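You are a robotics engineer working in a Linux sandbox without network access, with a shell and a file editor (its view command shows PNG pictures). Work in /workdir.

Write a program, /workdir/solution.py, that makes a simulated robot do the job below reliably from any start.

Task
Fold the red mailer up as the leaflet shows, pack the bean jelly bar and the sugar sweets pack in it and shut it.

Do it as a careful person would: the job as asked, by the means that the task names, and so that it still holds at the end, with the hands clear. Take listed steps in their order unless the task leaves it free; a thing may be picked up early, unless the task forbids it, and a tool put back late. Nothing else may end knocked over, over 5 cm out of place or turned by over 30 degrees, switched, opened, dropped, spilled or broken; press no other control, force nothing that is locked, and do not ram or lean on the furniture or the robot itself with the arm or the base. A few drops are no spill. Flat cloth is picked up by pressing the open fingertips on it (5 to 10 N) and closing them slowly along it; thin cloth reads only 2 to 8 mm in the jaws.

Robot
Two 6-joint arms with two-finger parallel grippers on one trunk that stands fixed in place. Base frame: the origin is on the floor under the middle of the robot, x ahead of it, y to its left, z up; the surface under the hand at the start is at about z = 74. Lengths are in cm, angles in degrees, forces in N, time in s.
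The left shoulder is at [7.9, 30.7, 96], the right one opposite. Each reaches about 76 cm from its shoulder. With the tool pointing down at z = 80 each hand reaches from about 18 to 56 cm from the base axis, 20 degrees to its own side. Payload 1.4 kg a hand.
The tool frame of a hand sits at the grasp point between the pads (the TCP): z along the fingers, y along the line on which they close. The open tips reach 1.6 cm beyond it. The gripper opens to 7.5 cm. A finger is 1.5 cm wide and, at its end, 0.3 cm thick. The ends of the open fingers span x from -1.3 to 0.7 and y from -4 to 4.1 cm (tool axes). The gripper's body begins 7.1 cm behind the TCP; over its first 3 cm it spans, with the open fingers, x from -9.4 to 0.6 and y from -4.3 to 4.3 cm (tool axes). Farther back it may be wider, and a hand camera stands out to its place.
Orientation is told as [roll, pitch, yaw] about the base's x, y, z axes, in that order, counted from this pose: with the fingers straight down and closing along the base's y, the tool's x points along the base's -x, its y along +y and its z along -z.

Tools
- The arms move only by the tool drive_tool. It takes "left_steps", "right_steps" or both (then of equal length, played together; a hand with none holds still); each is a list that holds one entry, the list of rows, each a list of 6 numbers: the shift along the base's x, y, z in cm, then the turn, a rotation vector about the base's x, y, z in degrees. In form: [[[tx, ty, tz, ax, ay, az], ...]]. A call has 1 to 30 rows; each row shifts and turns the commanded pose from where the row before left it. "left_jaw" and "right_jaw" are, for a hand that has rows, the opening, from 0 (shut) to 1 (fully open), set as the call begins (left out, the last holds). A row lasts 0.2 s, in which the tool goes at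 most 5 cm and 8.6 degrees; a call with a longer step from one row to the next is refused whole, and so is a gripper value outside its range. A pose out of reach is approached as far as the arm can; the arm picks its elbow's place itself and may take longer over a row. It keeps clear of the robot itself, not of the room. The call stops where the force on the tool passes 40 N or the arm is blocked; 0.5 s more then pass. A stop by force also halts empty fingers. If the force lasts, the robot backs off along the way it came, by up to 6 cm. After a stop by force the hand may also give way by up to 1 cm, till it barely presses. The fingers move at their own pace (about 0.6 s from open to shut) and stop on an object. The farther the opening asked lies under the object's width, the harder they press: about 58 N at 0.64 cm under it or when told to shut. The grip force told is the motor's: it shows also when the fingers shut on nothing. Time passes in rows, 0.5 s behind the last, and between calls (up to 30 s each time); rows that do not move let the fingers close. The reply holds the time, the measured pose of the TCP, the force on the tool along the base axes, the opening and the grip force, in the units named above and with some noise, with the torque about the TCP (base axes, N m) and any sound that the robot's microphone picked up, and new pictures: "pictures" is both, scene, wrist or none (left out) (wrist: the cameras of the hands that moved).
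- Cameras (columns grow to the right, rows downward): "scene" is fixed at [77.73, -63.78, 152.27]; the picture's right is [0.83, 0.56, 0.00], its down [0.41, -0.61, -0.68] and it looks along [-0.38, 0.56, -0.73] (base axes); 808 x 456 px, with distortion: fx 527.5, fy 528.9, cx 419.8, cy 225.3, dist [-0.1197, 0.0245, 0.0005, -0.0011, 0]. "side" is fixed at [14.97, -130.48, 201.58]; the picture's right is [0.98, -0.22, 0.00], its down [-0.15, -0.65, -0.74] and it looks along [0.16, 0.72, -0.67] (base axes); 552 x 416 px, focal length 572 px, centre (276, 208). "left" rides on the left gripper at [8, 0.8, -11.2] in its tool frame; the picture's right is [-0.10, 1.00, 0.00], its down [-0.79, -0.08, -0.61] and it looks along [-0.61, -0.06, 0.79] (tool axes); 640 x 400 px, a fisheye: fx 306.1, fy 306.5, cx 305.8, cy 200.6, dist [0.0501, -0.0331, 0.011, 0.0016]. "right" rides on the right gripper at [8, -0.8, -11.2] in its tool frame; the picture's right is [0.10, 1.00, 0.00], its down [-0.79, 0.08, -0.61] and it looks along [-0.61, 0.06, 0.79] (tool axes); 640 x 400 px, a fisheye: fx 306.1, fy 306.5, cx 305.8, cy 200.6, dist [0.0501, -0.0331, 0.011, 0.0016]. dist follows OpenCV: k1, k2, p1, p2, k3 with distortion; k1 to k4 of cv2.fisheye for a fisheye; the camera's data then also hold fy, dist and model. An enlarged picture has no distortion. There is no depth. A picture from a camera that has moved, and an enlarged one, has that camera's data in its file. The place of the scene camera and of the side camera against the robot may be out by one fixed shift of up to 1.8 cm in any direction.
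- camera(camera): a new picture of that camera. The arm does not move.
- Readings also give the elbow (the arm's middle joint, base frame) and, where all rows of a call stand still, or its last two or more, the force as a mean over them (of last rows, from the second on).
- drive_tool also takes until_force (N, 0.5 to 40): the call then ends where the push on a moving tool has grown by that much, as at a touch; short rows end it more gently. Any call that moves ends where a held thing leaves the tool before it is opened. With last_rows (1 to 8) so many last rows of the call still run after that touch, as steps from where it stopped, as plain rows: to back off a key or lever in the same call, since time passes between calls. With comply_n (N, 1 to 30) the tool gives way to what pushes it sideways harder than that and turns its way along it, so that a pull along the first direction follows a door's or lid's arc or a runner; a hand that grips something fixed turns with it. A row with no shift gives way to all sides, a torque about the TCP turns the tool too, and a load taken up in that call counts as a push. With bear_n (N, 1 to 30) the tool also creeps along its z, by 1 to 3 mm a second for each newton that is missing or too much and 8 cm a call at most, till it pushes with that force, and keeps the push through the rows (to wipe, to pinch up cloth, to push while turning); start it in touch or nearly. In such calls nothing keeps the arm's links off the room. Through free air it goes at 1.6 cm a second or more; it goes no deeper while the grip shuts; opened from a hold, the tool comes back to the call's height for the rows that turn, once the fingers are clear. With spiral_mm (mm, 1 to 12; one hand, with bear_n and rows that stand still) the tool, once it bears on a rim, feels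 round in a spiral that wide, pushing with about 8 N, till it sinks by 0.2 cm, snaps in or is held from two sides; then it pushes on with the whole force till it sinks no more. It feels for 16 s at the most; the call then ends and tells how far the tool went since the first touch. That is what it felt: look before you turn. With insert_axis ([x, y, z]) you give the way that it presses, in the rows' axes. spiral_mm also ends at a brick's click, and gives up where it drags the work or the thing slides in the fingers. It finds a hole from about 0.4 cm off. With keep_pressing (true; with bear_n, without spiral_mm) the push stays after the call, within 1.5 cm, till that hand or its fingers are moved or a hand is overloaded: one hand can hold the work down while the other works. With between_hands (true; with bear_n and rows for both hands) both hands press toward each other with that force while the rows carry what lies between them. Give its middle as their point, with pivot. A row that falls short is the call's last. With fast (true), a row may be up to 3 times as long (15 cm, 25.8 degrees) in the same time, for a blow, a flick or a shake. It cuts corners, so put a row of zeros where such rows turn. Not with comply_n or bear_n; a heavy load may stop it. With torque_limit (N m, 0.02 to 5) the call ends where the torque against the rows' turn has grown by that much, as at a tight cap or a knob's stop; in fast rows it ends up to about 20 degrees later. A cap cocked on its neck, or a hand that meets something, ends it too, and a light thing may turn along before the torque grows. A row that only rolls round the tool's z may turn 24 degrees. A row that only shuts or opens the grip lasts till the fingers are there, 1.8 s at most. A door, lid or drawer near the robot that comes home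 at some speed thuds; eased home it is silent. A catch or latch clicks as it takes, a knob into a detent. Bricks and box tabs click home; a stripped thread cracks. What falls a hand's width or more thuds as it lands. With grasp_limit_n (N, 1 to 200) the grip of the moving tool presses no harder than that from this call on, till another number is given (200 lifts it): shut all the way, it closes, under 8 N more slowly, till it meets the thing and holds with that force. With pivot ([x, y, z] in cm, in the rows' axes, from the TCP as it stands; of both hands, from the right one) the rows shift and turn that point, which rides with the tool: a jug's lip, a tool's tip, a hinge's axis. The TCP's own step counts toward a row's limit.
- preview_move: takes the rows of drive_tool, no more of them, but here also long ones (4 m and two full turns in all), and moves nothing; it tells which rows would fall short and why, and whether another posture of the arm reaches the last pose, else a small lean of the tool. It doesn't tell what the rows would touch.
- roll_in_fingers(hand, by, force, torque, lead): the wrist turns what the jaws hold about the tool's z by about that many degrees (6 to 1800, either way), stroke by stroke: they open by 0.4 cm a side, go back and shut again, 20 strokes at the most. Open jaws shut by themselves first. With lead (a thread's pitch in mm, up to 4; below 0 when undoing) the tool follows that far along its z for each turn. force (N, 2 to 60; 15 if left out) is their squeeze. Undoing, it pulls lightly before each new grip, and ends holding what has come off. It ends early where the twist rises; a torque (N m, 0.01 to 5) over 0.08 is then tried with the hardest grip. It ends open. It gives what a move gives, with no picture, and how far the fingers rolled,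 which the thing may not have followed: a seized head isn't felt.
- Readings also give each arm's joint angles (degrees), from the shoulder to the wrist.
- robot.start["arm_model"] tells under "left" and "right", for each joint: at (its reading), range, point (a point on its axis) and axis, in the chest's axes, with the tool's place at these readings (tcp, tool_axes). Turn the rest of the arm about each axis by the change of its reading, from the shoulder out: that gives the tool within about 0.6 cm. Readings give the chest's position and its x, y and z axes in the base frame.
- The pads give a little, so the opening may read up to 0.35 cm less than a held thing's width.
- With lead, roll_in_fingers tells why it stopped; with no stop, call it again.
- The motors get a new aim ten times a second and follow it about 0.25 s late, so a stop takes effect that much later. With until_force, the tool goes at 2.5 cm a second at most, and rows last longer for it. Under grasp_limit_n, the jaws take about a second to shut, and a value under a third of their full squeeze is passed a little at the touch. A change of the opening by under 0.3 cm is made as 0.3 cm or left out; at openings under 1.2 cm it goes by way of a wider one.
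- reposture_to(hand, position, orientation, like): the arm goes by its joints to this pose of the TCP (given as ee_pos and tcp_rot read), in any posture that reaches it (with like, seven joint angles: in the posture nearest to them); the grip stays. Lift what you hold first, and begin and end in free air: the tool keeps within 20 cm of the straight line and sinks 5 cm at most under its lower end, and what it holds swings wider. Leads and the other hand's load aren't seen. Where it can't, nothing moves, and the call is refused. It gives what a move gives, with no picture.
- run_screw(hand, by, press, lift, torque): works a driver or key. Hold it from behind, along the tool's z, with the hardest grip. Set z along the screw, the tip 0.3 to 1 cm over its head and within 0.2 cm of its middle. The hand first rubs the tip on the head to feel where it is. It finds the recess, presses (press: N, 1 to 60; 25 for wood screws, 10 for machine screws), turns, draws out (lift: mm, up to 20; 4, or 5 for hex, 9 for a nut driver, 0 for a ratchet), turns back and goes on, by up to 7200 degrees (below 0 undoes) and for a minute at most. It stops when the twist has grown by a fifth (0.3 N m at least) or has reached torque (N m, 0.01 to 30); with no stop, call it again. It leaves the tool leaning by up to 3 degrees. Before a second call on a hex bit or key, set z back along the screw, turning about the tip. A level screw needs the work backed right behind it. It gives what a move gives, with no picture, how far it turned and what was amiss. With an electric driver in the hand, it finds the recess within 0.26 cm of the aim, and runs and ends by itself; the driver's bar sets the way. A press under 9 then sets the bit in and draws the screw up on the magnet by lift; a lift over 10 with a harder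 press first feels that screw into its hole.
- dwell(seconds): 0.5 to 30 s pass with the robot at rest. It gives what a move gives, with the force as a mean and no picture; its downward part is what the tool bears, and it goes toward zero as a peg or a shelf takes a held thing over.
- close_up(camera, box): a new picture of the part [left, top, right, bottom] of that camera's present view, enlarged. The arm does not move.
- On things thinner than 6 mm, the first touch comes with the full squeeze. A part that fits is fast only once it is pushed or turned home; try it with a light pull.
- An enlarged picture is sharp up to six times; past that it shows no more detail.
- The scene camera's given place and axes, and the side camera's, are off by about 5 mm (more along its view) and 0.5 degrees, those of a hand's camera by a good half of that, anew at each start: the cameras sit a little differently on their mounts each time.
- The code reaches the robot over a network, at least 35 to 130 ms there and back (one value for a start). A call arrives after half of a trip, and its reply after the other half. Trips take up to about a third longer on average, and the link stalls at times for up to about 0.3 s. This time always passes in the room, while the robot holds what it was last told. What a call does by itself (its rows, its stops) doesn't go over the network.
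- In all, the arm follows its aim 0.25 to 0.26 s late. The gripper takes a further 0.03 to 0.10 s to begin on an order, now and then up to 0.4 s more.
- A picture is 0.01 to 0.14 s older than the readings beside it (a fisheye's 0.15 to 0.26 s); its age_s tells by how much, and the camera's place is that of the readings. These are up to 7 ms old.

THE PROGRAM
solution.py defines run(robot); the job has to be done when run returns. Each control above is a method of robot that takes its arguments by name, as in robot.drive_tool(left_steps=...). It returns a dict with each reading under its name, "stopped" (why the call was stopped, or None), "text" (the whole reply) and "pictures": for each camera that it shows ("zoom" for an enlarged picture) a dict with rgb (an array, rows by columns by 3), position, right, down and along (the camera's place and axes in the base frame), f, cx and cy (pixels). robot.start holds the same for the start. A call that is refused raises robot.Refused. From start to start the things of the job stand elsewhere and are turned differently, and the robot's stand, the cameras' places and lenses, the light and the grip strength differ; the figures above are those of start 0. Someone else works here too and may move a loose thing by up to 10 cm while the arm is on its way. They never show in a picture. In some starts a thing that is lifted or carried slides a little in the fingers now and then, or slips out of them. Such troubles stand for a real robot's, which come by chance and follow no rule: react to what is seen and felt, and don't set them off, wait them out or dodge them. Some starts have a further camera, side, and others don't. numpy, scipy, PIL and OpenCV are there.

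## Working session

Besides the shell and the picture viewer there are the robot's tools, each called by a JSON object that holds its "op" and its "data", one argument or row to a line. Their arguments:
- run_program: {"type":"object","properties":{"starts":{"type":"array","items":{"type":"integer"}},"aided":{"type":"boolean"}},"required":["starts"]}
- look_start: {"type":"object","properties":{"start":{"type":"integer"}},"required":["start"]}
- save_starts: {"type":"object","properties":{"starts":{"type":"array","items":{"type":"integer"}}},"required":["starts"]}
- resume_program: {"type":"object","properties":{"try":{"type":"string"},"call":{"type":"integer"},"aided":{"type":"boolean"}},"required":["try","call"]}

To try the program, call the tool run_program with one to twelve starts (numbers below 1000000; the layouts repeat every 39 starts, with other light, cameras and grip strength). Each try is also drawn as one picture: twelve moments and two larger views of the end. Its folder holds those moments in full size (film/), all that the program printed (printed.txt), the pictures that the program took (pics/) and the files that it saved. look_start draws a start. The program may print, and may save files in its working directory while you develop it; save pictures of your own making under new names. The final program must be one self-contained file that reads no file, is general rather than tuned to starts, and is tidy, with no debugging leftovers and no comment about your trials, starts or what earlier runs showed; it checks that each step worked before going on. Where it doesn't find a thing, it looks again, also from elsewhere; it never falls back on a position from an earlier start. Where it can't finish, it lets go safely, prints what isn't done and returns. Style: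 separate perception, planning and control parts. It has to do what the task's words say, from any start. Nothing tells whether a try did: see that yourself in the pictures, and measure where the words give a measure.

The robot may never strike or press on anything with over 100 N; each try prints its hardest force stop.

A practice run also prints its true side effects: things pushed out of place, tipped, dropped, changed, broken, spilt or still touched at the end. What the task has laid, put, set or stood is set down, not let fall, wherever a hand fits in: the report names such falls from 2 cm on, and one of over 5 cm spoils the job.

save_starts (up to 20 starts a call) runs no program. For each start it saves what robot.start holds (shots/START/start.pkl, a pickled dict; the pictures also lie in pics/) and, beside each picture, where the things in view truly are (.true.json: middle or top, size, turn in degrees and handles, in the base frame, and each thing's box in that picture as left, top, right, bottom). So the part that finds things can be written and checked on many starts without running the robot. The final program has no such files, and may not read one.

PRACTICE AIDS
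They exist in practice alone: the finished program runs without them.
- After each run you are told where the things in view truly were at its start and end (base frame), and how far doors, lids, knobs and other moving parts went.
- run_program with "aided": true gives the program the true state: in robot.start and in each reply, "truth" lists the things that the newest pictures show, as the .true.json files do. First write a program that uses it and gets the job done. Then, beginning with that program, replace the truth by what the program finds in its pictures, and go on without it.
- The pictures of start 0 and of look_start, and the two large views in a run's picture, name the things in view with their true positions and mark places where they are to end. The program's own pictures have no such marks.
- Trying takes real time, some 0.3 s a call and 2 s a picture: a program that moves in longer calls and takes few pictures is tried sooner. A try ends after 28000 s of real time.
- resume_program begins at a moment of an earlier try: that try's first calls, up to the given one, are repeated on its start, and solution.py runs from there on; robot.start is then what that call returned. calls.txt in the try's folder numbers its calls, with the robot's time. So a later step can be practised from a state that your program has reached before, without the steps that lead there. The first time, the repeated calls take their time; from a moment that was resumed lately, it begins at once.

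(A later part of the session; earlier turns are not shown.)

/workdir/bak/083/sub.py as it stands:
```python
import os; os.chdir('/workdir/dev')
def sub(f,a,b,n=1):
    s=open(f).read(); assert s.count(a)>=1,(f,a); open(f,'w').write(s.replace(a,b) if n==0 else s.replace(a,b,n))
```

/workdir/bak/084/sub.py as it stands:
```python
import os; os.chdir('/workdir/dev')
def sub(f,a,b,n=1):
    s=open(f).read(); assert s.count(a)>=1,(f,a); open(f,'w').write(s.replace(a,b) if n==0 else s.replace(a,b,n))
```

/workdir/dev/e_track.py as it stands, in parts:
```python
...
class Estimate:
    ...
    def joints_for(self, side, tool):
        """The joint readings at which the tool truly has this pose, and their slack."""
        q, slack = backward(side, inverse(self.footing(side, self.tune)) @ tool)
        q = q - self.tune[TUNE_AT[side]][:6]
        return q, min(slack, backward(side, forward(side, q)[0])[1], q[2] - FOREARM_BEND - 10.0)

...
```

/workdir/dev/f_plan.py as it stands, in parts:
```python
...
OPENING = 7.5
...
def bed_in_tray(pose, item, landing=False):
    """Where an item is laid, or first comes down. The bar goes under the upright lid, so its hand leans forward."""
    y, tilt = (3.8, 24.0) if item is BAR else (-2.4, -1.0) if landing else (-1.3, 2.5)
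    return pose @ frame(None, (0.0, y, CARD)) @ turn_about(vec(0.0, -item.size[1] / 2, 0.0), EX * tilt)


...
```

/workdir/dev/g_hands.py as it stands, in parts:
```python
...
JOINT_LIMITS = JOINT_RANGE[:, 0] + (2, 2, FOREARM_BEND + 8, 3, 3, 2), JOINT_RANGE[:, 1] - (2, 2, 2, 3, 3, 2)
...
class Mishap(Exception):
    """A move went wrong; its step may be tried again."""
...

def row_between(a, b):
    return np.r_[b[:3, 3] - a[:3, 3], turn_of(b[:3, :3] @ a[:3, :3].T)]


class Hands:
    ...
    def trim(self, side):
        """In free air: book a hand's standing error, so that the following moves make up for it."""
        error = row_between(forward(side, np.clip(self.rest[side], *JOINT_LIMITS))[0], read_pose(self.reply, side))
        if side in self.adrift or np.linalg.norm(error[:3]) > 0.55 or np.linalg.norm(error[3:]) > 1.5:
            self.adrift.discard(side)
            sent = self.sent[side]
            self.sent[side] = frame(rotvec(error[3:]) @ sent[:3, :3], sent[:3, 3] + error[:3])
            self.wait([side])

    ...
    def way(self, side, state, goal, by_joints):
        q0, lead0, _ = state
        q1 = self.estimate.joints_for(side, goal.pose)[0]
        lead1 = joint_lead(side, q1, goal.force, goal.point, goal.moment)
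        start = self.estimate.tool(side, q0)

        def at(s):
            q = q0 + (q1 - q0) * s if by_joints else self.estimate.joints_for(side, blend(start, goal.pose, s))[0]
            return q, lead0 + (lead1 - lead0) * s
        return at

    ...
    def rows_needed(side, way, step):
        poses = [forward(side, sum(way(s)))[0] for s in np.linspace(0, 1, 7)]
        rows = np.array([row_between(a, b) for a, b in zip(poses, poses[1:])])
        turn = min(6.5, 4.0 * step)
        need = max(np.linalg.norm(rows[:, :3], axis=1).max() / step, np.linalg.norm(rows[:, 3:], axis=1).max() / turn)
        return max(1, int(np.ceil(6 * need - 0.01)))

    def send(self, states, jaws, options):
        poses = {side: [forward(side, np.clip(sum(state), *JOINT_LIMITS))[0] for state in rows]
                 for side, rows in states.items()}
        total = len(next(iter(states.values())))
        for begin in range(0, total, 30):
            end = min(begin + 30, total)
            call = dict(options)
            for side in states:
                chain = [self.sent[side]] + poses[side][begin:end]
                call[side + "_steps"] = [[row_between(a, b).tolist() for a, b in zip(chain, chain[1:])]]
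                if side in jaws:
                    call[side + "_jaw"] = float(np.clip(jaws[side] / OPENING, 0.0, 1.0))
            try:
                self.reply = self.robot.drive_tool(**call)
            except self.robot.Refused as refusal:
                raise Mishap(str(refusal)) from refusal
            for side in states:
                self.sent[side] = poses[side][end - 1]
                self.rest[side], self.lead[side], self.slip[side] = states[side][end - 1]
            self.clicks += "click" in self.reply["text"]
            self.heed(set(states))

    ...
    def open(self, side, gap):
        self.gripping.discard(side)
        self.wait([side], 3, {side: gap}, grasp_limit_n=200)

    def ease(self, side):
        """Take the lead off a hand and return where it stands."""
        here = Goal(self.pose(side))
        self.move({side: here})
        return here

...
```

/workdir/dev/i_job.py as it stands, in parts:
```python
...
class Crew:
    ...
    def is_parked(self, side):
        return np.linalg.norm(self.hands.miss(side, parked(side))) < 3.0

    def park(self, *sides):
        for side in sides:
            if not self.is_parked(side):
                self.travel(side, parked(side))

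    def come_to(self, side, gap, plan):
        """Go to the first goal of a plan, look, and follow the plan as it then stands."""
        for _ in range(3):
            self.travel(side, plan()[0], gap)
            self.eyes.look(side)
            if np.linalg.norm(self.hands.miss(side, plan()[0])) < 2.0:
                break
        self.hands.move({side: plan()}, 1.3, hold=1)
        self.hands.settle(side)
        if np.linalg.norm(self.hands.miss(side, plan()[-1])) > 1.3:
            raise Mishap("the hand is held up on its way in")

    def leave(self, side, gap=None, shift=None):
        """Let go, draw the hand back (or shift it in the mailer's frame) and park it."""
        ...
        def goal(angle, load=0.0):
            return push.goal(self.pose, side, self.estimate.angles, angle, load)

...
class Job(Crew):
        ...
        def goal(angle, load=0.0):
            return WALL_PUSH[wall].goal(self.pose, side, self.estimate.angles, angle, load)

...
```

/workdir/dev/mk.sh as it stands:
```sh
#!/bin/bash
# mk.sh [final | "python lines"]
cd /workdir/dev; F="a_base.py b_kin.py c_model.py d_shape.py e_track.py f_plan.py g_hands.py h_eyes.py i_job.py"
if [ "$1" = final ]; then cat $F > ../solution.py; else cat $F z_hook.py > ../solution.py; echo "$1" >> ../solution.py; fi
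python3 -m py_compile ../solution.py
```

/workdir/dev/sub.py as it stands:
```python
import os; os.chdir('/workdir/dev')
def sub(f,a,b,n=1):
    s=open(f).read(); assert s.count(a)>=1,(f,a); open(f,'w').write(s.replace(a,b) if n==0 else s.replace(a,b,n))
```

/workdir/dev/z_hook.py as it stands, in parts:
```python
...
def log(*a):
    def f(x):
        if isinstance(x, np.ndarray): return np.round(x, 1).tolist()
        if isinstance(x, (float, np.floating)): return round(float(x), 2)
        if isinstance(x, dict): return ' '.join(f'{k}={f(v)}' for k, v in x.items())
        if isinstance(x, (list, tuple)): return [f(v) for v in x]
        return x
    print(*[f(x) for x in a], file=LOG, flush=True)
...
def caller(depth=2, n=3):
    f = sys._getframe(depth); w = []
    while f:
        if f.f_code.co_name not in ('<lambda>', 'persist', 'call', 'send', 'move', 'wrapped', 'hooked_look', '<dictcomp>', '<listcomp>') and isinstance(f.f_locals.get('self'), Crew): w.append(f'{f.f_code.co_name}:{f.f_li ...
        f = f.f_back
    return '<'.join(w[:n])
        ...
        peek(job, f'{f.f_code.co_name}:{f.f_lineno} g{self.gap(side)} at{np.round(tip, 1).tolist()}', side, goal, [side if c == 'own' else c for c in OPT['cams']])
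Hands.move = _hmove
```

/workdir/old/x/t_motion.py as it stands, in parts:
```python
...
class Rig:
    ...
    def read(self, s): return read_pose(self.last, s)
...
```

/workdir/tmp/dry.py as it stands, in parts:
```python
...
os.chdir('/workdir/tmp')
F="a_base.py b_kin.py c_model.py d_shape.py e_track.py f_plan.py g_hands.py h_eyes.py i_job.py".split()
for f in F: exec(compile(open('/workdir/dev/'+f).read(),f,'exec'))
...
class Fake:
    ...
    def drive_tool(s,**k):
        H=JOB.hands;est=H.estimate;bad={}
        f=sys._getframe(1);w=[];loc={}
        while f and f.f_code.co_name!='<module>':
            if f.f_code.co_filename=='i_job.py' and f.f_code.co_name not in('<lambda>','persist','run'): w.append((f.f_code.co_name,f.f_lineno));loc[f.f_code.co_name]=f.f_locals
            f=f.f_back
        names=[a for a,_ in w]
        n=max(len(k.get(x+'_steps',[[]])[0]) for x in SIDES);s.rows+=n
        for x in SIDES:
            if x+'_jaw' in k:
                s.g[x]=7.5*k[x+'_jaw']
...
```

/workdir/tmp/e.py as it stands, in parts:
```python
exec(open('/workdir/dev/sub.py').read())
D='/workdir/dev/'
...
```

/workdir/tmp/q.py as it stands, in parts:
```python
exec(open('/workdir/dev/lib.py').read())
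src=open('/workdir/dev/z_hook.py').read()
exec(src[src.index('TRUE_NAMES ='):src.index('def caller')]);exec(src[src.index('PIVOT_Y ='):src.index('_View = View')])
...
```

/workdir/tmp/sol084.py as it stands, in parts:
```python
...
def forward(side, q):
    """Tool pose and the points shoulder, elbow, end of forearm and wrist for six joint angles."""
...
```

```bash
cd /workdir/dev; python3 - <<'E'
exec(open('/workdir/dev/sub.py').read())
sub('f_plan.py', "else (-1.3, 2.5)", "else (-0.8, 3.0)")
sub('g_hands.py', '''        q1 = self.estimate.joints_for(side, goal.pose)[0]
        lead1''', '''        q1, slack = self.estimate.joints_for(side, goal.pose)
        if slack < -8.0:
            raise Mishap("out of reach")
        lead1''')
sub('g_hands.py', '''def row_between(a, b):
''', '''def commanded(side, state):
    """The pose to send for joint angles and their leads."""
    return forward(side, np.clip(sum(state), *JOINT_LIMITS))[0]


def row_between(a, b):
''')
sub('g_hands.py', "row_between(forward(side, np.clip(self.rest[side], *JOINT_LIMITS))[0], read_pose", "row_between(commanded(side, [self.rest[side]]), read_pose")
sub('g_hands.py', "poses = [forward(side, sum(way(s)))[0] for s in np.linspace(0, 1, 7)]", "poses = [commanded(side, way(s)) for s in np.linspace(0, 1, 7)]")
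sub('g_hands.py', '''        poses = {side: [forward(side, np.clip(sum(state), *JOINT_LIMITS))[0] for state in rows]
                 for side, rows in states.items()}
''', '''        poses = {side: [commanded(side, state) for state in rows] for side, rows in states.items()}
''')
sub('i_job.py', '''            for _ in range(3):
                if not self.is_parked(side):
                    with suppress(Mishap):
                        gap = self.hands.gap(side)
                        self.hands.ease(side)
                        self.leave(side, min(OPENING, gap + 2.0) if gap > 0.1 else None)
''', '''            for _ in range(3):
                if not self.is_parked(side):
                    with suppress(Mishap):
                        gap = self.hands.gap(side)
                        self.hands.ease(side)
                        self.leave(side, min(OPENING, gap + 2.0) if gap > 0.1 else None)
            with suppress(Mishap):
                self.park(side)
''')
sub('z_hook.py', '''Hands.move = _hmove
''', '''Hands.move = _hmove
_way = Hands.way
def _hway(self, side, state, goal, by_joints):
    slack = self.estimate.joints_for(side, goal.pose)[1]
    if slack < 0: log(f'  [{SPY.n}] ! slack {slack:.0f}', side, caller(1))
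    return _way(self, side, state, goal, by_joints)
Hands.way = _hway
''')
E
cd ..; python3 tmp/dry.py '[1,17]' 2>&1 | grep -E "lay_in|raise_floor|drag|calls|Stopped|slack"; sed -n 1,135p dev/e_track.py
```

```text
    m={'slack':backward(x,s.P[x])[1]/4,'trunk':trunk_gap(B[x])}


# ----------------------------------------------------------------------------
# Perception: one estimate holds the errors of the arms and cameras and the
# state of the mailer, and is fitted to the card's edges in the pictures
# ----------------------------------------------------------------------------
ARM_DOUBT = np.r_[[4.0] * 6, [0.5] * 3, [0.4] * 2, [0.3] * 3, [0.25] * 3]
FIXED_DOUBT = np.r_[[0.5] * 3, [1.0] * 3]
TUNE_AT = {"left": slice(0, 17), "right": slice(17, 34), "scene": slice(34, 40), "side": slice(40, 46)}
TUNES = 46
STATES = TUNES + 3 + len(NAMES)
SHAKE = np.r_[[0.2] * 3, [0.1] * 3]
GRAIN = np.r_[0.4, 0.4, 1.5, [4.0] * len(NAMES)]


def lineage(name):
    return lineage(PANELS[name].parent) + [name] if name else []


def edge_marks(spacing):
    """Points along the cut edges and creases: panel number, place, outward normal."""
    marks = []
    for k, panel in enumerate(PANELS.values()):
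        for a, b in zip(panel.outline, np.roll(panel.outline, -1, 0)):
            count = max(1, int(round(np.linalg.norm(b - a) / spacing)))
            t = unit(b - a)
            marks += [[k, *(a + (b - a) * (i + 0.5) / count), t[1], -t[0]] for i in range(count)]
    marks = np.array(marks)
    level = np.zeros((len(marks), 1))
    return marks[:, 0].astype(int), np.hstack([marks[:, 1:3], level + CARD / 2]), np.hstack([marks[:, 3:], level])


def outline_rings(spacing):
    """Panel numbers and places of points that run round each panel."""
    rings = [[k, *point, CARD / 2] for k, panel in enumerate(PANELS.values())
             for a, b in zip(panel.outline, np.roll(panel.outline, -1, 0))
             for point in np.linspace(a, b, 1 + int(np.linalg.norm(b - a) / spacing), endpoint=False)]
    return np.array(rings)[:, 0].astype(int), np.array(rings)[:, 1:]


MARK_PANEL, MARK_POINT, MARK_NORMAL = edge_marks(0.6)
RING_PANEL, RING_POINT = outline_rings(3.0)
RING_ENDS = np.flatnonzero(np.diff(RING_PANEL)) + 1
CARRIED_BY = np.array([[hinge in lineage(name) for hinge in NAMES] for name in NAMES])


def placed(frames, panels, points):
    """Points of the flat blank where they are now, and the axes of their panels."""
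    stack = np.array([frames[name] for name in NAMES])[panels]
    return np.einsum("nij,nj->ni", stack[:, :3, :3], points) + stack[:, :3, 3], stack[:, :3, :3]


def sample(image, pixels):
    """Values of an image at a two-dimensional array of pixels."""
    pixels = pixels.astype(np.float32)
    return cv2.remap(image, pixels[..., 0], pixels[..., 1], cv2.INTER_LINEAR, borderMode=cv2.BORDER_REPLICATE)


class View(Picture):
    """A picture with the readings of its moment and the measures that edges are found in."""

    def __init__(self, camera, data, reply):
        super().__init__(data)
        self.camera = camera
        self.joints = {side: read_joints(reply, side) for side in SIDES}
        self.gaps = {side: reply[side + "_finger_gap"] for side in SIDES}
        if camera in SIDES:
            self.mount = inverse(read_pose(reply, camera)) @ self.pose
        smooth = cv2.GaussianBlur(self.rgb.astype(np.float32), (0, 0), 0.7)
        red, rest = smooth[..., 0], smooth[..., 1:].max(2)
        self.redness = (red - rest) / (red + rest + 12.0)
        self.shade = np.log(smooth[..., 1] + 8.0)


class Estimate:
    """The mailer's state is a shift and a turn on the table and the angle of each panel."""

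    def __init__(self):
        self.tune = np.zeros(TUNES)
        self.pose = on_table(38.0, 0.0, 0.0)
        self.angles = dict.fromkeys(NAMES, 0.0)
        self.filled = False
        self.cov = np.diag(np.r_[ARM_DOUBT, ARM_DOUBT, FIXED_DOUBT, FIXED_DOUBT, 0.1 * GRAIN] ** 2)

    # -- the arms and cameras as they truly stand
    def footing(self, side, tune):
        t = tune[TUNE_AT[side]]
        return frame(None, t[6:9]) @ turn_about(vec(35.0, 0.0, TABLE), vec(t[9], t[10], 0.0))

    def tool(self, side, joints, tune=None):
        tune = self.tune if tune is None else tune
        return self.footing(side, tune) @ forward(side, joints + tune[TUNE_AT[side]][:6])[0]

    def joints_for(self, side, tool):
        """The joint readings at which the tool truly has this pose, and their slack."""
        q, slack = backward(side, inverse(self.footing(side, self.tune)) @ tool)
        q = q - self.tune[TUNE_AT[side]][:6]
        return q, min(slack, backward(side, forward(side, q)[0])[1], q[2] - FOREARM_BEND - 10.0)

    def eye(self, view, tune=None):
        tune = self.tune if tune is None else tune
        t = tune[TUNE_AT[view.camera]][-6:]
        given = view.mount if view.camera in SIDES else view.pose
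        pose = frame(rotvec(t[:3]) @ given[:3, :3], given[:3, 3] + t[3:])
        return self.tool(view.camera, view.joints[view.camera], tune) @ pose if view.camera in SIDES else pose

    def screening_balls(self, view):
        """What may hide the card: the arms, and the things in the tray."""
        balls = [[*apply(self.pose, (x, y, 0.8)), 2.0] for x in np.arange(-6.0, 6.1, 2.0)
                 for y in np.arange(-4.0, 5.0, 2.9) if self.filled]
        for side in SIDES:
            own = robot_balls(side, self.tool(side, view.joints[side]), view.gaps[side])
            balls.append(own[:HAND.stop - 5] if side == view.camera else own)
        return np.vstack(balls)

    def eye_twists(self, view):
        """Turn (radians) and shift of a camera for a unit of each of its errors."""
        back = inverse(self.eye(view))
        twists = np.zeros((6, TUNES))
        for k in range(TUNES)[TUNE_AT[view.camera]]:
            D = (self.eye(view, self.tune + 0.01 * np.eye(TUNES)[k]) @ back - np.eye(4)) / 0.01
            twists[:, k] = D[2, 1], D[0, 2], D[1, 0], *D[:3, 3]
        return twists

    # -- the mailer
    def frames(self, **changes):
        return panel_frames(self.pose, {**self.angles, **changes})

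    def moved(self, step):
        """Pose and angles after a step of the mailer's state."""
        return nudged(self.pose, *step[:3]), {name: self.angles[name] + d for name, d in zip(NAMES, step[3:])}

    def loosen(self, doubts):
        """Admit that the mailer's state may have changed by so much since it was last seen."""
        self.cov[TUNES:, TUNES:] += np.diag(doubts ** 2)
```

```bash
cd /workdir; python3 tmp/dry.py '[1]' 2>&1 | tail -8
```

```text
  File "g_hands.py", line 48, in trim
    if free:
  File "g_hands.py", line 194, in wait
  File "g_hands.py", line 112, in send
  File "/workdir/tmp/dry.py", line 43, in drive_tool
    assert np.linalg.norm(row[:3])<5 and np.linalg.norm(row[3:])<8.6,(row,w)
           ^^^^^^^^^^^^^^^^^^^^^^^^^^^^^^^^^^^^^^^^^^^^^^^^^^^^^^^^^
AssertionError: ([0.3199999999999932, 6.089999999999993, 1.7700000000000102, -12.745480534801032, -18.727463217082356, -49.314486010675495], [('travel', 47), ('park', 55), ('tune_arms', 153), ('survey', 150)])
```

```bash
cd /workdir; python3 - <<'E'
exec(open('/workdir/dev/sub.py').read())
s=open('/workdir/tmp/dry.py').read()
s=s.replace("""        H=JOB.hands;est=H.estimate;bad={}
""","""        H=JOB.hands;est=H.estimate;bad={};LL=sys._getframe(1).f_locals
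        for x in LL['states']: H.rest[x],H.lead[x],H.slip[x]=LL['states'][x][LL['end']-1]
""")
open('/workdir/tmp/dry.py','w').write(s)
E
python3 tmp/dry.py '[1,17,24]' 2>&1 | grep -E "lay_in|raise_floor|drag|calls|Stopped|slack|Error"; dev/mk.sh "OPT['override']=False"; cp solution.py tmp/sol091.py; mkdir -p bak/091; cp dev/*.py bak/091/; df -h /workdir | tail -1; du -sh runs
```

```text
1 calls 416 rows 3127 looks 57 pics 193 13s set the suga#0 turn the bla#0 turn the bla#1 turn the bla#2
     drag:263<line_up:275<raise_floor:290 ltrunk 0.9
     leave:72<release:84<raise_floor:317 lcard -1.1
     leave:72<release:84<raise_floor:317 ltable -1.2
     leave:78<release:84<raise_floor:317 lcard 0.7
     lay_in:558<pack:570 rcard 0.7
     lay_in:559<pack:570 rcard 0.6
     lay_in:562<pack:570 rcard 0.6
17 calls 413 rows 3110 looks 57 pics 193 13s set the bean#0 turn the bla#0 turn the bla#1 turn the bla#2
     leave:72<release:84<raise_floor:317 lcard -1.1
     leave:72<release:84<raise_floor:317 ltable -1.2
     leave:78<release:84<raise_floor:317 lcard 0.7
     lay_in:558<pack:570 rcard 0.7
     lay_in:559<pack:570 rcard 0.6
     lay_in:562<pack:570 rcard 0.6
24 calls 418 rows 3128 looks 59 pics 201 13s set the bean#0 turn the bla#0 turn the bla#1 turn the bla#2 turn the bla#3
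     drag:263<line_up:275<raise_floor:290 rtrunk -0.1
     drag:265<line_up:275<raise_floor:290 rtrunk 0.5
     leave:72<release:84<raise_floor:317 lcard -1.1
     leave:72<release:84<raise_floor:317 ltable -1.2
     leave:78<release:84<raise_floor:317 lcard 0.7
     lay_in:558<pack:570 rcard 0.7
     lay_in:559<pack:570 rcard 0.6
     lay_in:562<pack:570 rcard 0.6
/dev/vda        252G  8.8G   73G  11% /
7.1G	runs
```

{"op": "run_program", "data": {
  "starts": [1,14,15,16,17,18,19,20,21,22,23,24],
  "aided": true
}}

```text
start 1: the program ran to its end; ended at 1283 s after 721 calls; force stops 0; side effects: none; picture: runs/091_start1/film.png
truly, at the start (base frame, cm): red mailer middle [38.4, 13.3, 74.1], turned -139.0 degrees; bean jelly bar middle [28.5, 40.2, 74.9], turned 104.0 degrees; red mailer inside top [38.6, 13.0, 74.3], turned -139.0 degrees; sugar sweets pack middle [40.8, -32.3, 74.9], turned -41.0 degrees; red mailer front wall middle [31.9, 20.6, 74.1], turned to 0.0 degrees (shut 90.0, open 0.0); red mailer left front ear middle [42.2, 29.4, 74.1], turned to -0.0 degrees (shut 90.0, open 0.0); red mailer right inner wall middle [22.6, -0.5, 74.1], turned to 0.0 degrees (shut 90.0, open 0.0); red mailer right wall top middle [25.2, 1.8, 74.1], turned to 0.0 degrees (shut 90.0, open 0.0); red mailer right back ear middle [34.6, -2.9, 74.1], turned to 0.0 degrees (shut 90.0, open 0.0); red mailer right outer wall middle [27.8, 4.1, 74.1], turned to 0.0 degrees (shut 90.0, open 0.0); red mailer right front ear middle [21.8, 11.7, 74.1], turned to -0.0 degrees (shut 90.0, open 0.0); red mailer left outer wall middle [48.9, 22.5, 74.1], turned to 0.0 degrees (shut 90.0, open 0.0); red mailer right lid wing middle [42.2, -9.4, 74.1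], turned to 0.0 degrees (shut 90.0, open 0.0); red mailer left wall top middle [51.6, 24.8, 74.1], turned to 0.0 degrees (shut 90.0, open 0.0); red mailer left inner wall middle [54.1, 27.0, 74.1], turned to 0.0 degrees (shut 90.0, open 0.0); red mailer back wall middle [44.8, 5.9, 74.1], turned to -0.0 degrees (shut 90.0, open 0.0)
truly, at the end (base frame, cm): red mailer middle [41.3, -1.2, 74.1], turned -57.0 degrees; bean jelly bar middle [44.3, 1.4, 75.2], turned -58.0 degrees; red mailer inside top [41.7, -0.9, 74.3], turned -57.0 degrees; sugar sweets pack middle [38.4, -1.7, 75.2], turned 119.0 degrees; red mailer left wall top middle [35.5, 7.6, 80.5], turned to 81.0 degrees (shut 90.0, open 0.0); red mailer left back ear middle [38.6, 9.6, 77.1], turned to 89.6 degrees (shut 90.0, open 0.0); red mailer left outer wall middle [35.4, 7.9, 77.3], turned to 89.6 degrees (shut 90.0, open 0.0); red mailer left inner wall middle [35.7, 7.3, 77.5], turned to 98.2 degrees (shut 90.0, open 0.0); red mailer left lid wing middle [36.0, 7.0, 77.9], turned to 89.1 degrees (shut 90.0, open 0.0); red mailer right wall top middle [47.1, -10.0, 80.5], turned to 88.8 degrees (shut 90.0, open 0.0); red mailer left front ear middle [32.5, 5.6, 77.2], turned to 89.6 degrees (shut 90.0, open 0.0); red mailer front wall middle [35.7, -4.8, 77.3], turned to 89.3 degrees (shut 90.0, open 0.0); red mailer right lid wing middle [46.7, -9.3, 77.9], turned to 89.1 degrees (shut 90.0, open 0.0); red mailer right outer wall middle [47.3, -10.2, 77.3], turned to 89.6 degrees (shut 90.0, open 0.0); red mailer tuck flap middle [36.0, -4.7, 77.2], turned to 88.2 degrees (shut 90.0, open 0.0); red mailer right inner wall middle [46.9, -9.6, 77.4], turned to 90.6 degrees (shut 90.0, open 0.0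)
truly, parts that move: red mailer front wall turns from 90 (shut) to 0 (open) degrees: 0 at the start, -0.1 to 147 on the way, 89.3 at the end; red mailer left front ear turns from 90 (shut) to 0 (open) degrees: -0 at the start, -25.7 to 149.1 on the way, 89.6 at the end; red mailer right inner wall turns from 90 (shut) to 0 (open) degrees: 0 at the start, 0 to 109.5 on the way, 90.6 at the end; red mailer right wall top turns from 90 (shut) to 0 (open) degrees: 0 at the start, -0.1 to 98.7 on the way, 88.8 at the end; red mailer right back ear turns from 90 (shut) to 0 (open) degrees: 0 at the start, 0 to 141.7 on the way, 89.6 at the end; red mailer right outer wall turns from 90 (shut) to 0 (open) degrees: 0 at the start, 0 to 91.2 on the way, 89.6 at the end; red mailer right front ear turns from 90 (shut) to 0 (open) degrees: -0 at the start, -25.7 to 152.9 on the way, 89.6 at the end; red mailer left outer wall turns from 90 (shut) to 0 (open) degrees: 0 at the start, 0 to 90.4 on the way, 89.6 at the end
The mailer is folded, packed and shut.

start 14: the program ran to its end; ended at 1272 s after 694 calls; force stops 0; side effects: none; picture: runs/091_start14/film.png
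truly, at the start (base frame, cm): red mailer middle [30.6, -2.6, 74.1], turned -66.0 degrees; bean jelly bar middle [55.0, 23.1, 74.9], turned -47.0 degrees; red mailer inside top [31.0, -2.4, 74.3], turned -66.0 degrees; sugar sweets pack middle [29.0, -34.7, 74.9], turned 41.0 degrees; red mailer right front ear middle [27.2, -18.8, 74.1], turned to -0.0 degrees (shut 90.0, open 0.0); red mailer right outer wall middle [36.3, -15.4, 74.1], turned to 0.0 degrees (shut 90.0, open 0.0); red mailer right wall top middle [37.7, -18.5, 74.1], turned to 0.0 degrees (shut 90.0, open 0.0); red mailer front wall middle [21.6, -6.5, 74.1], turned to 0.0 degrees (shut 90.0, open 0.0); red mailer right inner wall middle [39.1, -21.7, 74.1], turned to 0.0 degrees (shut 90.0, open 0.0); red mailer right back ear middle [44.9, -11.0, 74.1], turned to 0.0 degrees (shut 90.0, open 0.0); red mailer back wall middle [39.6, 1.4, 74.1], turned to -0.0 degrees (shut 90.0, open 0.0); red mailer left inner wall middle [22.1, 16.6, 74.1], turned to 0.0 degrees (shut 90.0, open 0.0); red mailer left front ear middle [16.3, 5.9, 74.1], turned to -0.0 degrees (shut 90.0, open 0.0); red mailer left outer wall middle [24.9, 10.2, 74.1], turned to 0.0 degrees (shut 90.0, open 0.0); red mailer left wall top middle [23.5, 13.4, 74.1], turned to 0.0 degrees (shut 90.0, open 0.0); red mailer left back ear middle [34.0, 13.7, 74.1], turned to 0.0 degrees (shut 90.0, open 0.0)
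truly, at the end (base frame, cm): red mailer middle [39.9, -2.1, 74.1], turned -57.0 degrees; bean jelly bar middle [42.9, 0.1, 75.2], turned -59.0 degrees; red mailer inside top [40.2, -1.9, 74.3], turned -57.0 degrees; sugar sweets pack middle [37.3, -2.7, 75.2], turned 120.0 degrees; red mailer left wall top middle [34.2, 6.7, 80.5], turned to 80.8 degrees (shut 90.0, open 0.0); red mailer right front ear middle [42.5, -12.9, 77.2], turned to 89.6 degrees (shut 90.0, open 0.0); red mailer right wall top middle [45.6, -10.9, 80.4], turned to 91.2 degrees (shut 90.0, open 0.0); red mailer left back ear middle [37.2, 8.7, 77.1], turned to 89.6 degrees (shut 90.0, open 0.0); red mailer left outer wall middle [34.0, 7.0, 77.3], turned to 89.6 degrees (shut 90.0, open 0.0); red mailer left inner wall middle [34.4, 6.4, 77.5], turned to 98.4 degrees (shut 90.0, open 0.0); red mailer left lid wing middle [34.6, 6.1, 77.9], turned to 89.1 degrees (shut 90.0, open 0.0); red mailer right lid wing middle [45.1, -10.2, 77.9], turned to 92.2 degrees (shut 90.0, open 0.0); red mailer right outer wall middle [45.8, -11.2, 77.3], turned to 89.6 degrees (shut 90.0, open 0.0); red mailer right inner wall middle [45.4, -10.6, 77.3], turned to 88.1 degrees (shut 90.0, open 0.0); red mailer front wall middle [34.3, -5.7, 77.3], turned to 89.2 degrees (shut 90.0, open 0.0); red mailer tuck flap middle [34.5, -5.6, 77.2], turned to 88.7 degrees (shut 90.0, open 0.0)
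truly, parts that move: red mailer right front ear turns from 90 (shut) to 0 (open) degrees: -0 at the start, -25.5 to 151.1 on the way, 89.6 at the end; red mailer right outer wall turns from 90 (shut) to 0 (open) degrees: 0 at the start, 0 to 91.2 on the way, 89.6 at the end; red mailer right wall top turns from 90 (shut) to 0 (open) degrees: 0 at the start, 0 to 98.4 on the way, 91.2 at the end; red mailer front wall turns from 90 (shut) to 0 (open) degrees: 0 at the start, 0 to 146.9 on the way, 89.2 at the end; red mailer right inner wall turns from 90 (shut) to 0 (open) degrees: 0 at the start, -0.8 to 109.5 on the way, 88.1 at the end; red mailer right back ear turns from 90 (shut) to 0 (open) degrees: 0 at the start, 0 to 145.9 on the way, 89.6 at the end; red mailer back wall turns from 90 (shut) to 0 (open) degrees: -0 at the start, -0 to 130.1 on the way, 91.2 at the end; red mailer left inner wall turns from 90 (shut) to 0 (open) degrees: 0 at the start, 0 to 108.6 on the way, 98.4 at the end
The mailer is folded, packed and shut.

start 15: the program ran to its end; ended at 1314 s after 701 calls; force stops 0; side effects: none; picture: runs/091_start15/film.png
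truly, at the start (base frame, cm): red mailer middle [37.2, -4.1, 74.1], turned -1.0 degrees; bean jelly bar middle [40.8, 40.4, 74.9], turned 106.0 degrees; red mailer inside top [37.2, -3.7, 74.3], turned -1.0 degrees; sugar sweets pack middle [52.7, -25.3, 74.9], turned 88.0 degrees; red mailer front wall middle [37.1, -13.8, 74.1], turned to 0.0 degrees (shut 90.0, open 0.0); red mailer left front ear middle [23.6, -13.5, 74.1], turned to -0.0 degrees (shut 90.0, open 0.0); red mailer left outer wall middle [23.2, -3.9, 74.1], turned to -0.0 degrees (shut 90.0, open 0.0); red mailer left wall top middle [19.7, -3.8, 74.1], turned to -0.0 degrees (shut 90.0, open 0.0); red mailer left lid wing middle [25.4, 15.7, 74.1], turned to 0.0 degrees (shut 90.0, open 0.0); red mailer lid middle [37.5, 15.4, 74.1], turned to 0.0 degrees (shut 90.0, open 0.0); red mailer back wall middle [37.4, 5.8, 74.1], turned to -0.0 degrees (shut 90.0, open 0.0); red mailer left inner wall middle [16.3, -3.8, 74.1], turned to -0.0 degrees (shut 90.0, open 0.0); red mailer left back ear middle [23.9, 5.8, 74.1], turned to 0.0 degrees (shut 90.0, open 0.0); red mailer right front ear middle [50.6, -13.9, 74.1], turned to -0.0 degrees (shut 90.0, open 0.0); red mailer tuck flap middle [37.6, 24.7, 74.1], turned to -0.0 degrees (shut 90.0, open 0.0); red mailer right outer wall middle [51.2, -4.2, 74.1], turned to 0.0 degrees (shut 90.0, open 0.0)
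truly, at the end (base frame, cm): red mailer middle [39.6, -2.4, 74.1], turned -56.0 degrees; bean jelly bar middle [42.7, 0.1, 75.2], turned -56.0 degrees; red mailer inside top [39.9, -2.2, 74.3], turned -56.0 degrees; sugar sweets pack middle [37.5, -3.3, 75.2], turned -57.0 degrees; red mailer right front ear middle [42.5, -13.2, 77.2], turned to 89.6 degrees (shut 90.0, open 0.0); red mailer right wall top middle [45.5, -11.1, 80.5], turned to 80.9 degrees (shut 90.0, open 0.0); red mailer left wall top middle [33.6, 6.2, 80.5], turned to 85.2 degrees (shut 90.0, open 0.0); red mailer left back ear middle [36.6, 8.3, 77.1], turned to 89.6 degrees (shut 90.0, open 0.0); red mailer right lid wing middle [45.1, -10.5, 77.9], turned to 89.3 degrees (shut 90.0, open 0.0); red mailer right outer wall middle [45.7, -11.4, 77.3], turned to 89.6 degrees (shut 90.0, open 0.0); red mailer right inner wall middle [45.3, -10.8, 77.5], turned to 98.4 degrees (shut 90.0, open 0.0); red mailer front wall middle [34.1, -6.2, 77.3], turned to 89.3 degrees (shut 90.0, open 0.0); red mailer tuck flap middle [34.3, -6.1, 77.2], turned to 88.6 degrees (shut 90.0, open 0.0); red mailer left outer wall middle [33.4, 6.5, 77.3], turned to 89.6 degrees (shut 90.0, open 0.0); red mailer left inner wall middle [33.8, 5.9, 77.4], turned to 94.2 degrees (shut 90.0, open 0.0); red mailer left lid wing middle [34.0, 5.6, 77.9], turned to 89.1 degrees (shut 90.0, open 0.0)
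truly, parts that move: red mailer front wall turns from 90 (shut) to 0 (open) degrees: 0 at the start, 0 to 146.4 on the way, 89.3 at the end; red mailer left front ear turns from 90 (shut) to 0 (open) degrees: -0 at the start, -23.9 to 147.8 on the way, 89.6 at the end; red mailer left outer wall turns from 90 (shut) to 0 (open) degrees: -0 at the start, -0 to 90.4 on the way, 89.6 at the end; red mailer left wall top turns from 90 (shut) to 0 (open) degrees: -0 at the start, -0.1 to 98.6 on the way, 85.2 at the end; red mailer left lid wing turns from 90 (shut) to 0 (open) degrees: 0 at the start, 0 to 167.8 on the way, 89.1 at the end; red mailer lid turns from 90 (shut) to 0 (open) degrees: 0 at the start, -3.8 to 91 on the way, 91 at the end; red mailer back wall turns from 90 (shut) to 0 (open) degrees: -0 at the start, -0 to 129.7 on the way, 91 at the end; red mailer left inner wall turns from 90 (shut) to 0 (open) degrees: -0 at the start, -0 to 107.7 on the way, 94.2 at the end
The mailer is folded, packed and shut.

start 16: the program ran to its end; ended at 1247 s after 706 calls; force stops 0; side effects: none; picture: runs/091_start16/film.png
truly, at the start (base frame, cm): red mailer middle [38.6, -3.2, 74.1], turned -55.0 degrees; bean jelly bar middle [65.7, 22.2, 74.9], turned -22.0 degrees; red mailer inside top [39.0, -2.9, 74.3], turned -55.0 degrees; sugar sweets pack middle [45.2, -31.6, 74.9], turned -176.0 degrees; red mailer right front ear middle [38.4, -19.8, 74.1], turned to -0.0 degrees (shut 90.0, open 0.0); red mailer left lid wing middle [47.8, 18.0, 74.1], turned to 0.0 degrees (shut 90.0, open 0.0); red mailer left inner wall middle [26.7, 14.0, 74.1], turned to 0.0 degrees (shut 90.0, open 0.0); red mailer left back ear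 middle [38.8, 13.4, 74.1], turned to 0.0 degrees (shut 90.0, open 0.0)
truly, at the end (base frame, cm): red mailer middle [41.0, -1.0, 74.1], turned -57.0 degrees; bean jelly bar middle [44.2, 1.0, 75.2], turned -58.0 degrees; sugar sweets pack middle [38.4, -1.6, 75.2], turned -61.0 degrees; red mailer left wall top middle [35.2, 7.8, 80.5], turned to 80.5 degrees (shut 90.0, open 0.0); red mailer right front ear middle [43.6, -11.8, 77.2], turned to 89.6 degrees (shut 90.0, open 0.0); red mailer left back ear middle [38.2, 9.8, 77.1], turned to 89.6 degrees (shut 90.0, open 0.0); red mailer right wall top middle [46.7, -9.8, 80.5], turned to 90.3 degrees (shut 90.0, open 0.0); red mailer left outer wall middle [35.0, 8.1, 77.3], turned to 89.6 degrees (shut 90.0, open 0.0); red mailer left inner wall middle [35.4, 7.5, 77.5], turned to 98.7 degrees (shut 90.0, open 0.0); red mailer left lid wing middle [35.6, 7.1, 77.9], turned to 89.3 degrees (shut 90.0, open 0.0); red mailer right lid wing middle [46.3, -9.2, 77.9], turned to 89.1 degrees (shut 90.0, open 0.0); red mailer right outer wall middle [46.9, -10.1, 77.3], turned to 89.6 degrees (shut 90.0, open 0.0); red mailer left front ear middle [32.1, 5.8, 77.2], turned to 89.6 degrees (shut 90.0, open 0.0); red mailer front wall middle [35.4, -4.7, 77.3], turned to 89.3 degrees (shut 90.0, open 0.0); red mailer right inner wall middle [46.5, -9.5, 77.3], turned to 89.0 degrees (shut 90.0, open 0.0); red mailer tuck flap middle [35.6, -4.5, 77.2], turned to 88.5 degrees (shut 90.0, open 0.0)
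truly, parts that move: red mailer right front ear turns from 90 (shut) to 0 (open) degrees: -0 at the start, -24.6 to 152 on the way, 89.6 at the end; red mailer left lid wing turns from 90 (shut) to 0 (open) degrees: 0 at the start, -0.8 to 172 on the way, 89.3 at the end; red mailer left inner wall turns from 90 (shut) to 0 (open) degrees: 0 at the start, 0 to 109.6 on the way, 98.7 at the end; red mailer left back ear turns from 90 (shut) to 0 (open) degrees: 0 at the start, 0 to 149.4 on the way, 89.6 at the end; red mailer left wall top turns from 90 (shut) to 0 (open) degrees: 0 at the start, 0 to 98.5 on the way, 80.5 at the end; red mailer left outer wall turns from 90 (shut) to 0 (open) degrees: 0 at the start, 0 to 90.4 on the way, 89.6 at the end; red mailer left front ear turns from 90 (shut) to 0 (open) degrees: -0 at the start, -24.6 to 148.5 on the way, 89.6 at the end; red mailer back wall turns from 90 (shut) to 0 (open) degrees: -0 at the start, -0 to 128.4 on the way, 91 at the end
The mailer is folded, packed and shut.

start 17: the program ran to its end; ended at 1351 s after 725 calls; force stops 0; side effects: none; picture: runs/091_start17/film.png
truly, at the start (base frame, cm): red mailer middle [30.4, -12.6, 74.1], turned -110.0 degrees; bean jelly bar middle [39.4, 30.1, 74.9], turned 108.0 degrees; red mailer inside top [30.7, -12.7, 74.3], turned -110.0 degrees; sugar sweets pack middle [37.8, -56.8, 74.9], turned 141.0 degrees; red mailer right back ear middle [34.8, -28.6, 74.1], turned to 0.0 degrees (shut 90.0, open 0.0); red mailer right wall top middle [24.3, -29.0, 74.1], turned to 0.0 degrees (shut 90.0, open 0.0); red mailer right outer wall middle [25.5, -25.7, 74.1], turned to 0.0 degrees (shut 90.0, open 0.0); red mailer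 right inner wall middle [23.2, -32.2, 74.1], turned to 0.0 degrees (shut 90.0, open 0.0); red mailer right lid wing middle [44.6, -30.6, 74.1], turned to 0.0 degrees (shut 90.0, open 0.0); red mailer right front ear middle [16.6, -21.9, 74.1], turned to -0.0 degrees (shut 90.0, open 0.0); red mailer back wall middle [39.6, -16.0, 74.1], turned to -0.0 degrees (shut 90.0, open 0.0); red mailer lid middle [48.6, -19.3, 74.1], turned to -0.0 degrees (shut 90.0, open 0.0); red mailer front wall middle [21.2, -9.2, 74.1], turned to 0.0 degrees (shut 90.0, open 0.0); red mailer tuck flap middle [57.3, -22.5, 74.1], turned to -0.0 degrees (shut 90.0, open 0.0); red mailer left back ear middle [44.1, -3.2, 74.1], turned to 0.0 degrees (shut 90.0, open 0.0); red mailer left outer wall middle [35.2, 0.6, 74.1], turned to 0.0 degrees (shut 90.0, open 0.0)
truly, at the end (base frame, cm): red mailer middle [42.8, -1.9, 74.1], turned -57.0 degrees; bean jelly bar middle [46.0, 0.2, 75.2], turned -58.0 degrees; red mailer inside top [43.1, -1.6, 74.3], turned -57.0 degrees; sugar sweets pack middle [40.2, -2.9, 75.2], turned -60.0 degrees; red mailer left wall top middle [37.1, 7.0, 80.5], turned to 80.3 degrees (shut 90.0, open 0.0); red mailer left back ear middle [40.1, 8.9, 77.1], turned to 89.6 degrees (shut 90.0, open 0.0); red mailer right front ear middle [45.4, -12.7, 77.2], turned to 89.6 degrees (shut 90.0, open 0.0); red mailer left outer wall middle [36.9, 7.3, 77.3], turned to 89.6 degrees (shut 90.0, open 0.0); red mailer left inner wall middle [37.3, 6.7, 77.5], turned to 99.0 degrees (shut 90.0, open 0.0); red mailer left lid wing middle [37.5, 6.3, 77.9], turned to 89.1 degrees (shut 90.0, open 0.0); red mailer right wall top middle [48.5, -10.7, 80.4], turned to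 93.0 degrees (shut 90.0, open 0.0); red mailer left front ear middle [34.0, 5.0, 77.2], turned to 89.6 degrees (shut 90.0, open 0.0); red mailer front wall middle [37.2, -5.5, 77.3], turned to 89.3 degrees (shut 90.0, open 0.0); red mailer right outer wall middle [48.7, -11.0, 77.3], turned to 89.6 degrees (shut 90.0, open 0.0); red mailer right lid wing middle [48.0, -9.9, 77.9], turned to 91.7 degrees (shut 90.0, open 0.0); red mailer tuck flap middle [37.4, -5.3, 77.2], turned to 88.4 degrees (shut 90.0, open 0.0)
truly, parts that move: red mailer right back ear turns from 90 (shut) to 0 (open) degrees: 0 at the start, 0 to 142.1 on the way, 89.6 at the end; red mailer right wall top turns from 90 (shut) to 0 (open) degrees: 0 at the start, 0 to 98.2 on the way, 93 at the end; red mailer right outer wall turns from 90 (shut) to 0 (open) degrees: 0 at the start, 0 to 91.9 on the way, 89.6 at the end; red mailer right inner wall turns from 90 (shut) to 0 (open) degrees: 0 at the start, -0.5 to 108 on the way, 86.3 at the end; red mailer right lid wing turns from 90 (shut) to 0 (open) degrees: 0 at the start, -0.1 to 172 on the way, 91.7 at the end; red mailer right front ear turns from 90 (shut) to 0 (open) degrees: -0 at the start, -26.9 to 151.4 on the way, 89.6 at the end; red mailer back wall turns from 90 (shut) to 0 (open) degrees: -0 at the start, -0 to 130.9 on the way, 90.8 at the end; red mailer lid turns from 90 (shut) to 0 (open) degrees: -0 at the start, -2.1 to 91.2 on the way, 91.2 at the end
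The mailer is folded, packed and shut.

start 18: the program ran to its end; ended at 1358 s after 755 calls; force stops 0; side effects: none; picture: runs/091_start18/film.png
truly, at the start (base frame, cm): red mailer middle [39.9, 5.2, 74.1], turned -63.0 degrees; bean jelly bar middle [50.4, 46.3, 74.9], turned -165.0 degrees; red mailer inside top [40.2, 5.3, 74.3], turned -63.0 degrees; sugar sweets pack middle [57.3, -25.8, 74.9], turned 140.0 degrees; red mailer left back ear middle [42.5, 21.5, 74.1], turned to 0.0 degrees (shut 90.0, open 0.0); red mailer left inner wall middle [30.5, 23.9, 74.1], turned to 0.0 degrees (shut 90.0, open 0.0); red mailer left wall top middle [32.0, 20.8, 74.1], turned to 0.0 degrees (shut 90.0, open 0.0); red mailer left outer wall middle [33.6, 17.7, 74.1], turned to 0.0 degrees (shut 90.0, open 0.0); red mailer left lid wing middle [52.0, 24.7, 74.1], turned to 0.0 degrees (shut 90.0, open 0.0); red mailer left front ear middle [25.2, 12.9, 74.1], turned to -0.0 degrees (shut 90.0, open 0.0); red mailer back wall middle [48.6, 9.5, 74.1], turned to -0.0 degrees (shut 90.0, open 0.0); red mailer lid middle [57.3, 13.8, 74.1], turned to -0.0 degrees (shut 90.0, open 0.0); red mailer front wall middle [31.1, 0.8, 74.1], turned to 0.0 degrees (shut 90.0, open 0.0); red mailer tuck flap middle [65.6, 18.0, 74.1], turned to -0.0 degrees (shut 90.0, open 0.0); red mailer right back ear middle [54.5, -2.6, 74.1], turned to 0.0 degrees (shut 90.0, open 0.0); red mailer right lid wing middle [62.8, 3.1, 74.1], turned to 0.0 degrees (shut 90.0, open 0.0)
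truly, at the end (base frame, cm): red mailer middle [40.1, -1.2, 74.1], turned -57.0 degrees; bean jelly bar middle [43.3, 1.0, 75.2], turned 121.0 degrees; red mailer inside top [40.4, -1.0, 74.3], turned -57.0 degrees; sugar sweets pack middle [37.5, -1.6, 75.2], turned -61.0 degrees; red mailer left wall top middle [34.4, 7.7, 80.5], turned to 80.1 degrees (shut 90.0, open 0.0); red mailer right front ear middle [42.6, -12.1, 77.2], turned to 89.6 degrees (shut 90.0, open 0.0); red mailer left back ear middle [37.5, 9.6, 77.1], turned to 89.6 degrees (shut 90.0, open 0.0); red mailer left outer wall middle [34.3, 7.9, 77.3], turned to 89.6 degrees (shut 90.0, open 0.0); red mailer right wall top middle [45.8, -10.1, 80.4], turned to 91.9 degrees (shut 90.0, open 0.0); red mailer left inner wall middle [34.6, 7.3, 77.5], turned to 99.2 degrees (shut 90.0, open 0.0); red mailer left lid wing middle [34.9, 7.0, 77.9], turned to 89.1 degrees (shut 90.0, open 0.0); red mailer left front ear middle [31.3, 5.7, 77.2], turned to 89.6 degrees (shut 90.0, open 0.0); red mailer right outer wall middle [45.9, -10.4, 77.3], turned to 89.6 degrees (shut 90.0, open 0.0); red mailer right lid wing middle [45.3, -9.4, 77.9], turned to 89.1 degrees (shut 90.0, open 0.0); red mailer right inner wall middle [45.5, -9.8, 77.3], turned to 87.4 degrees (shut 90.0, open 0.0); red mailer front wall middle [34.5, -4.8, 77.3], turned to 89.3 degrees (shut 90.0, open 0.0)
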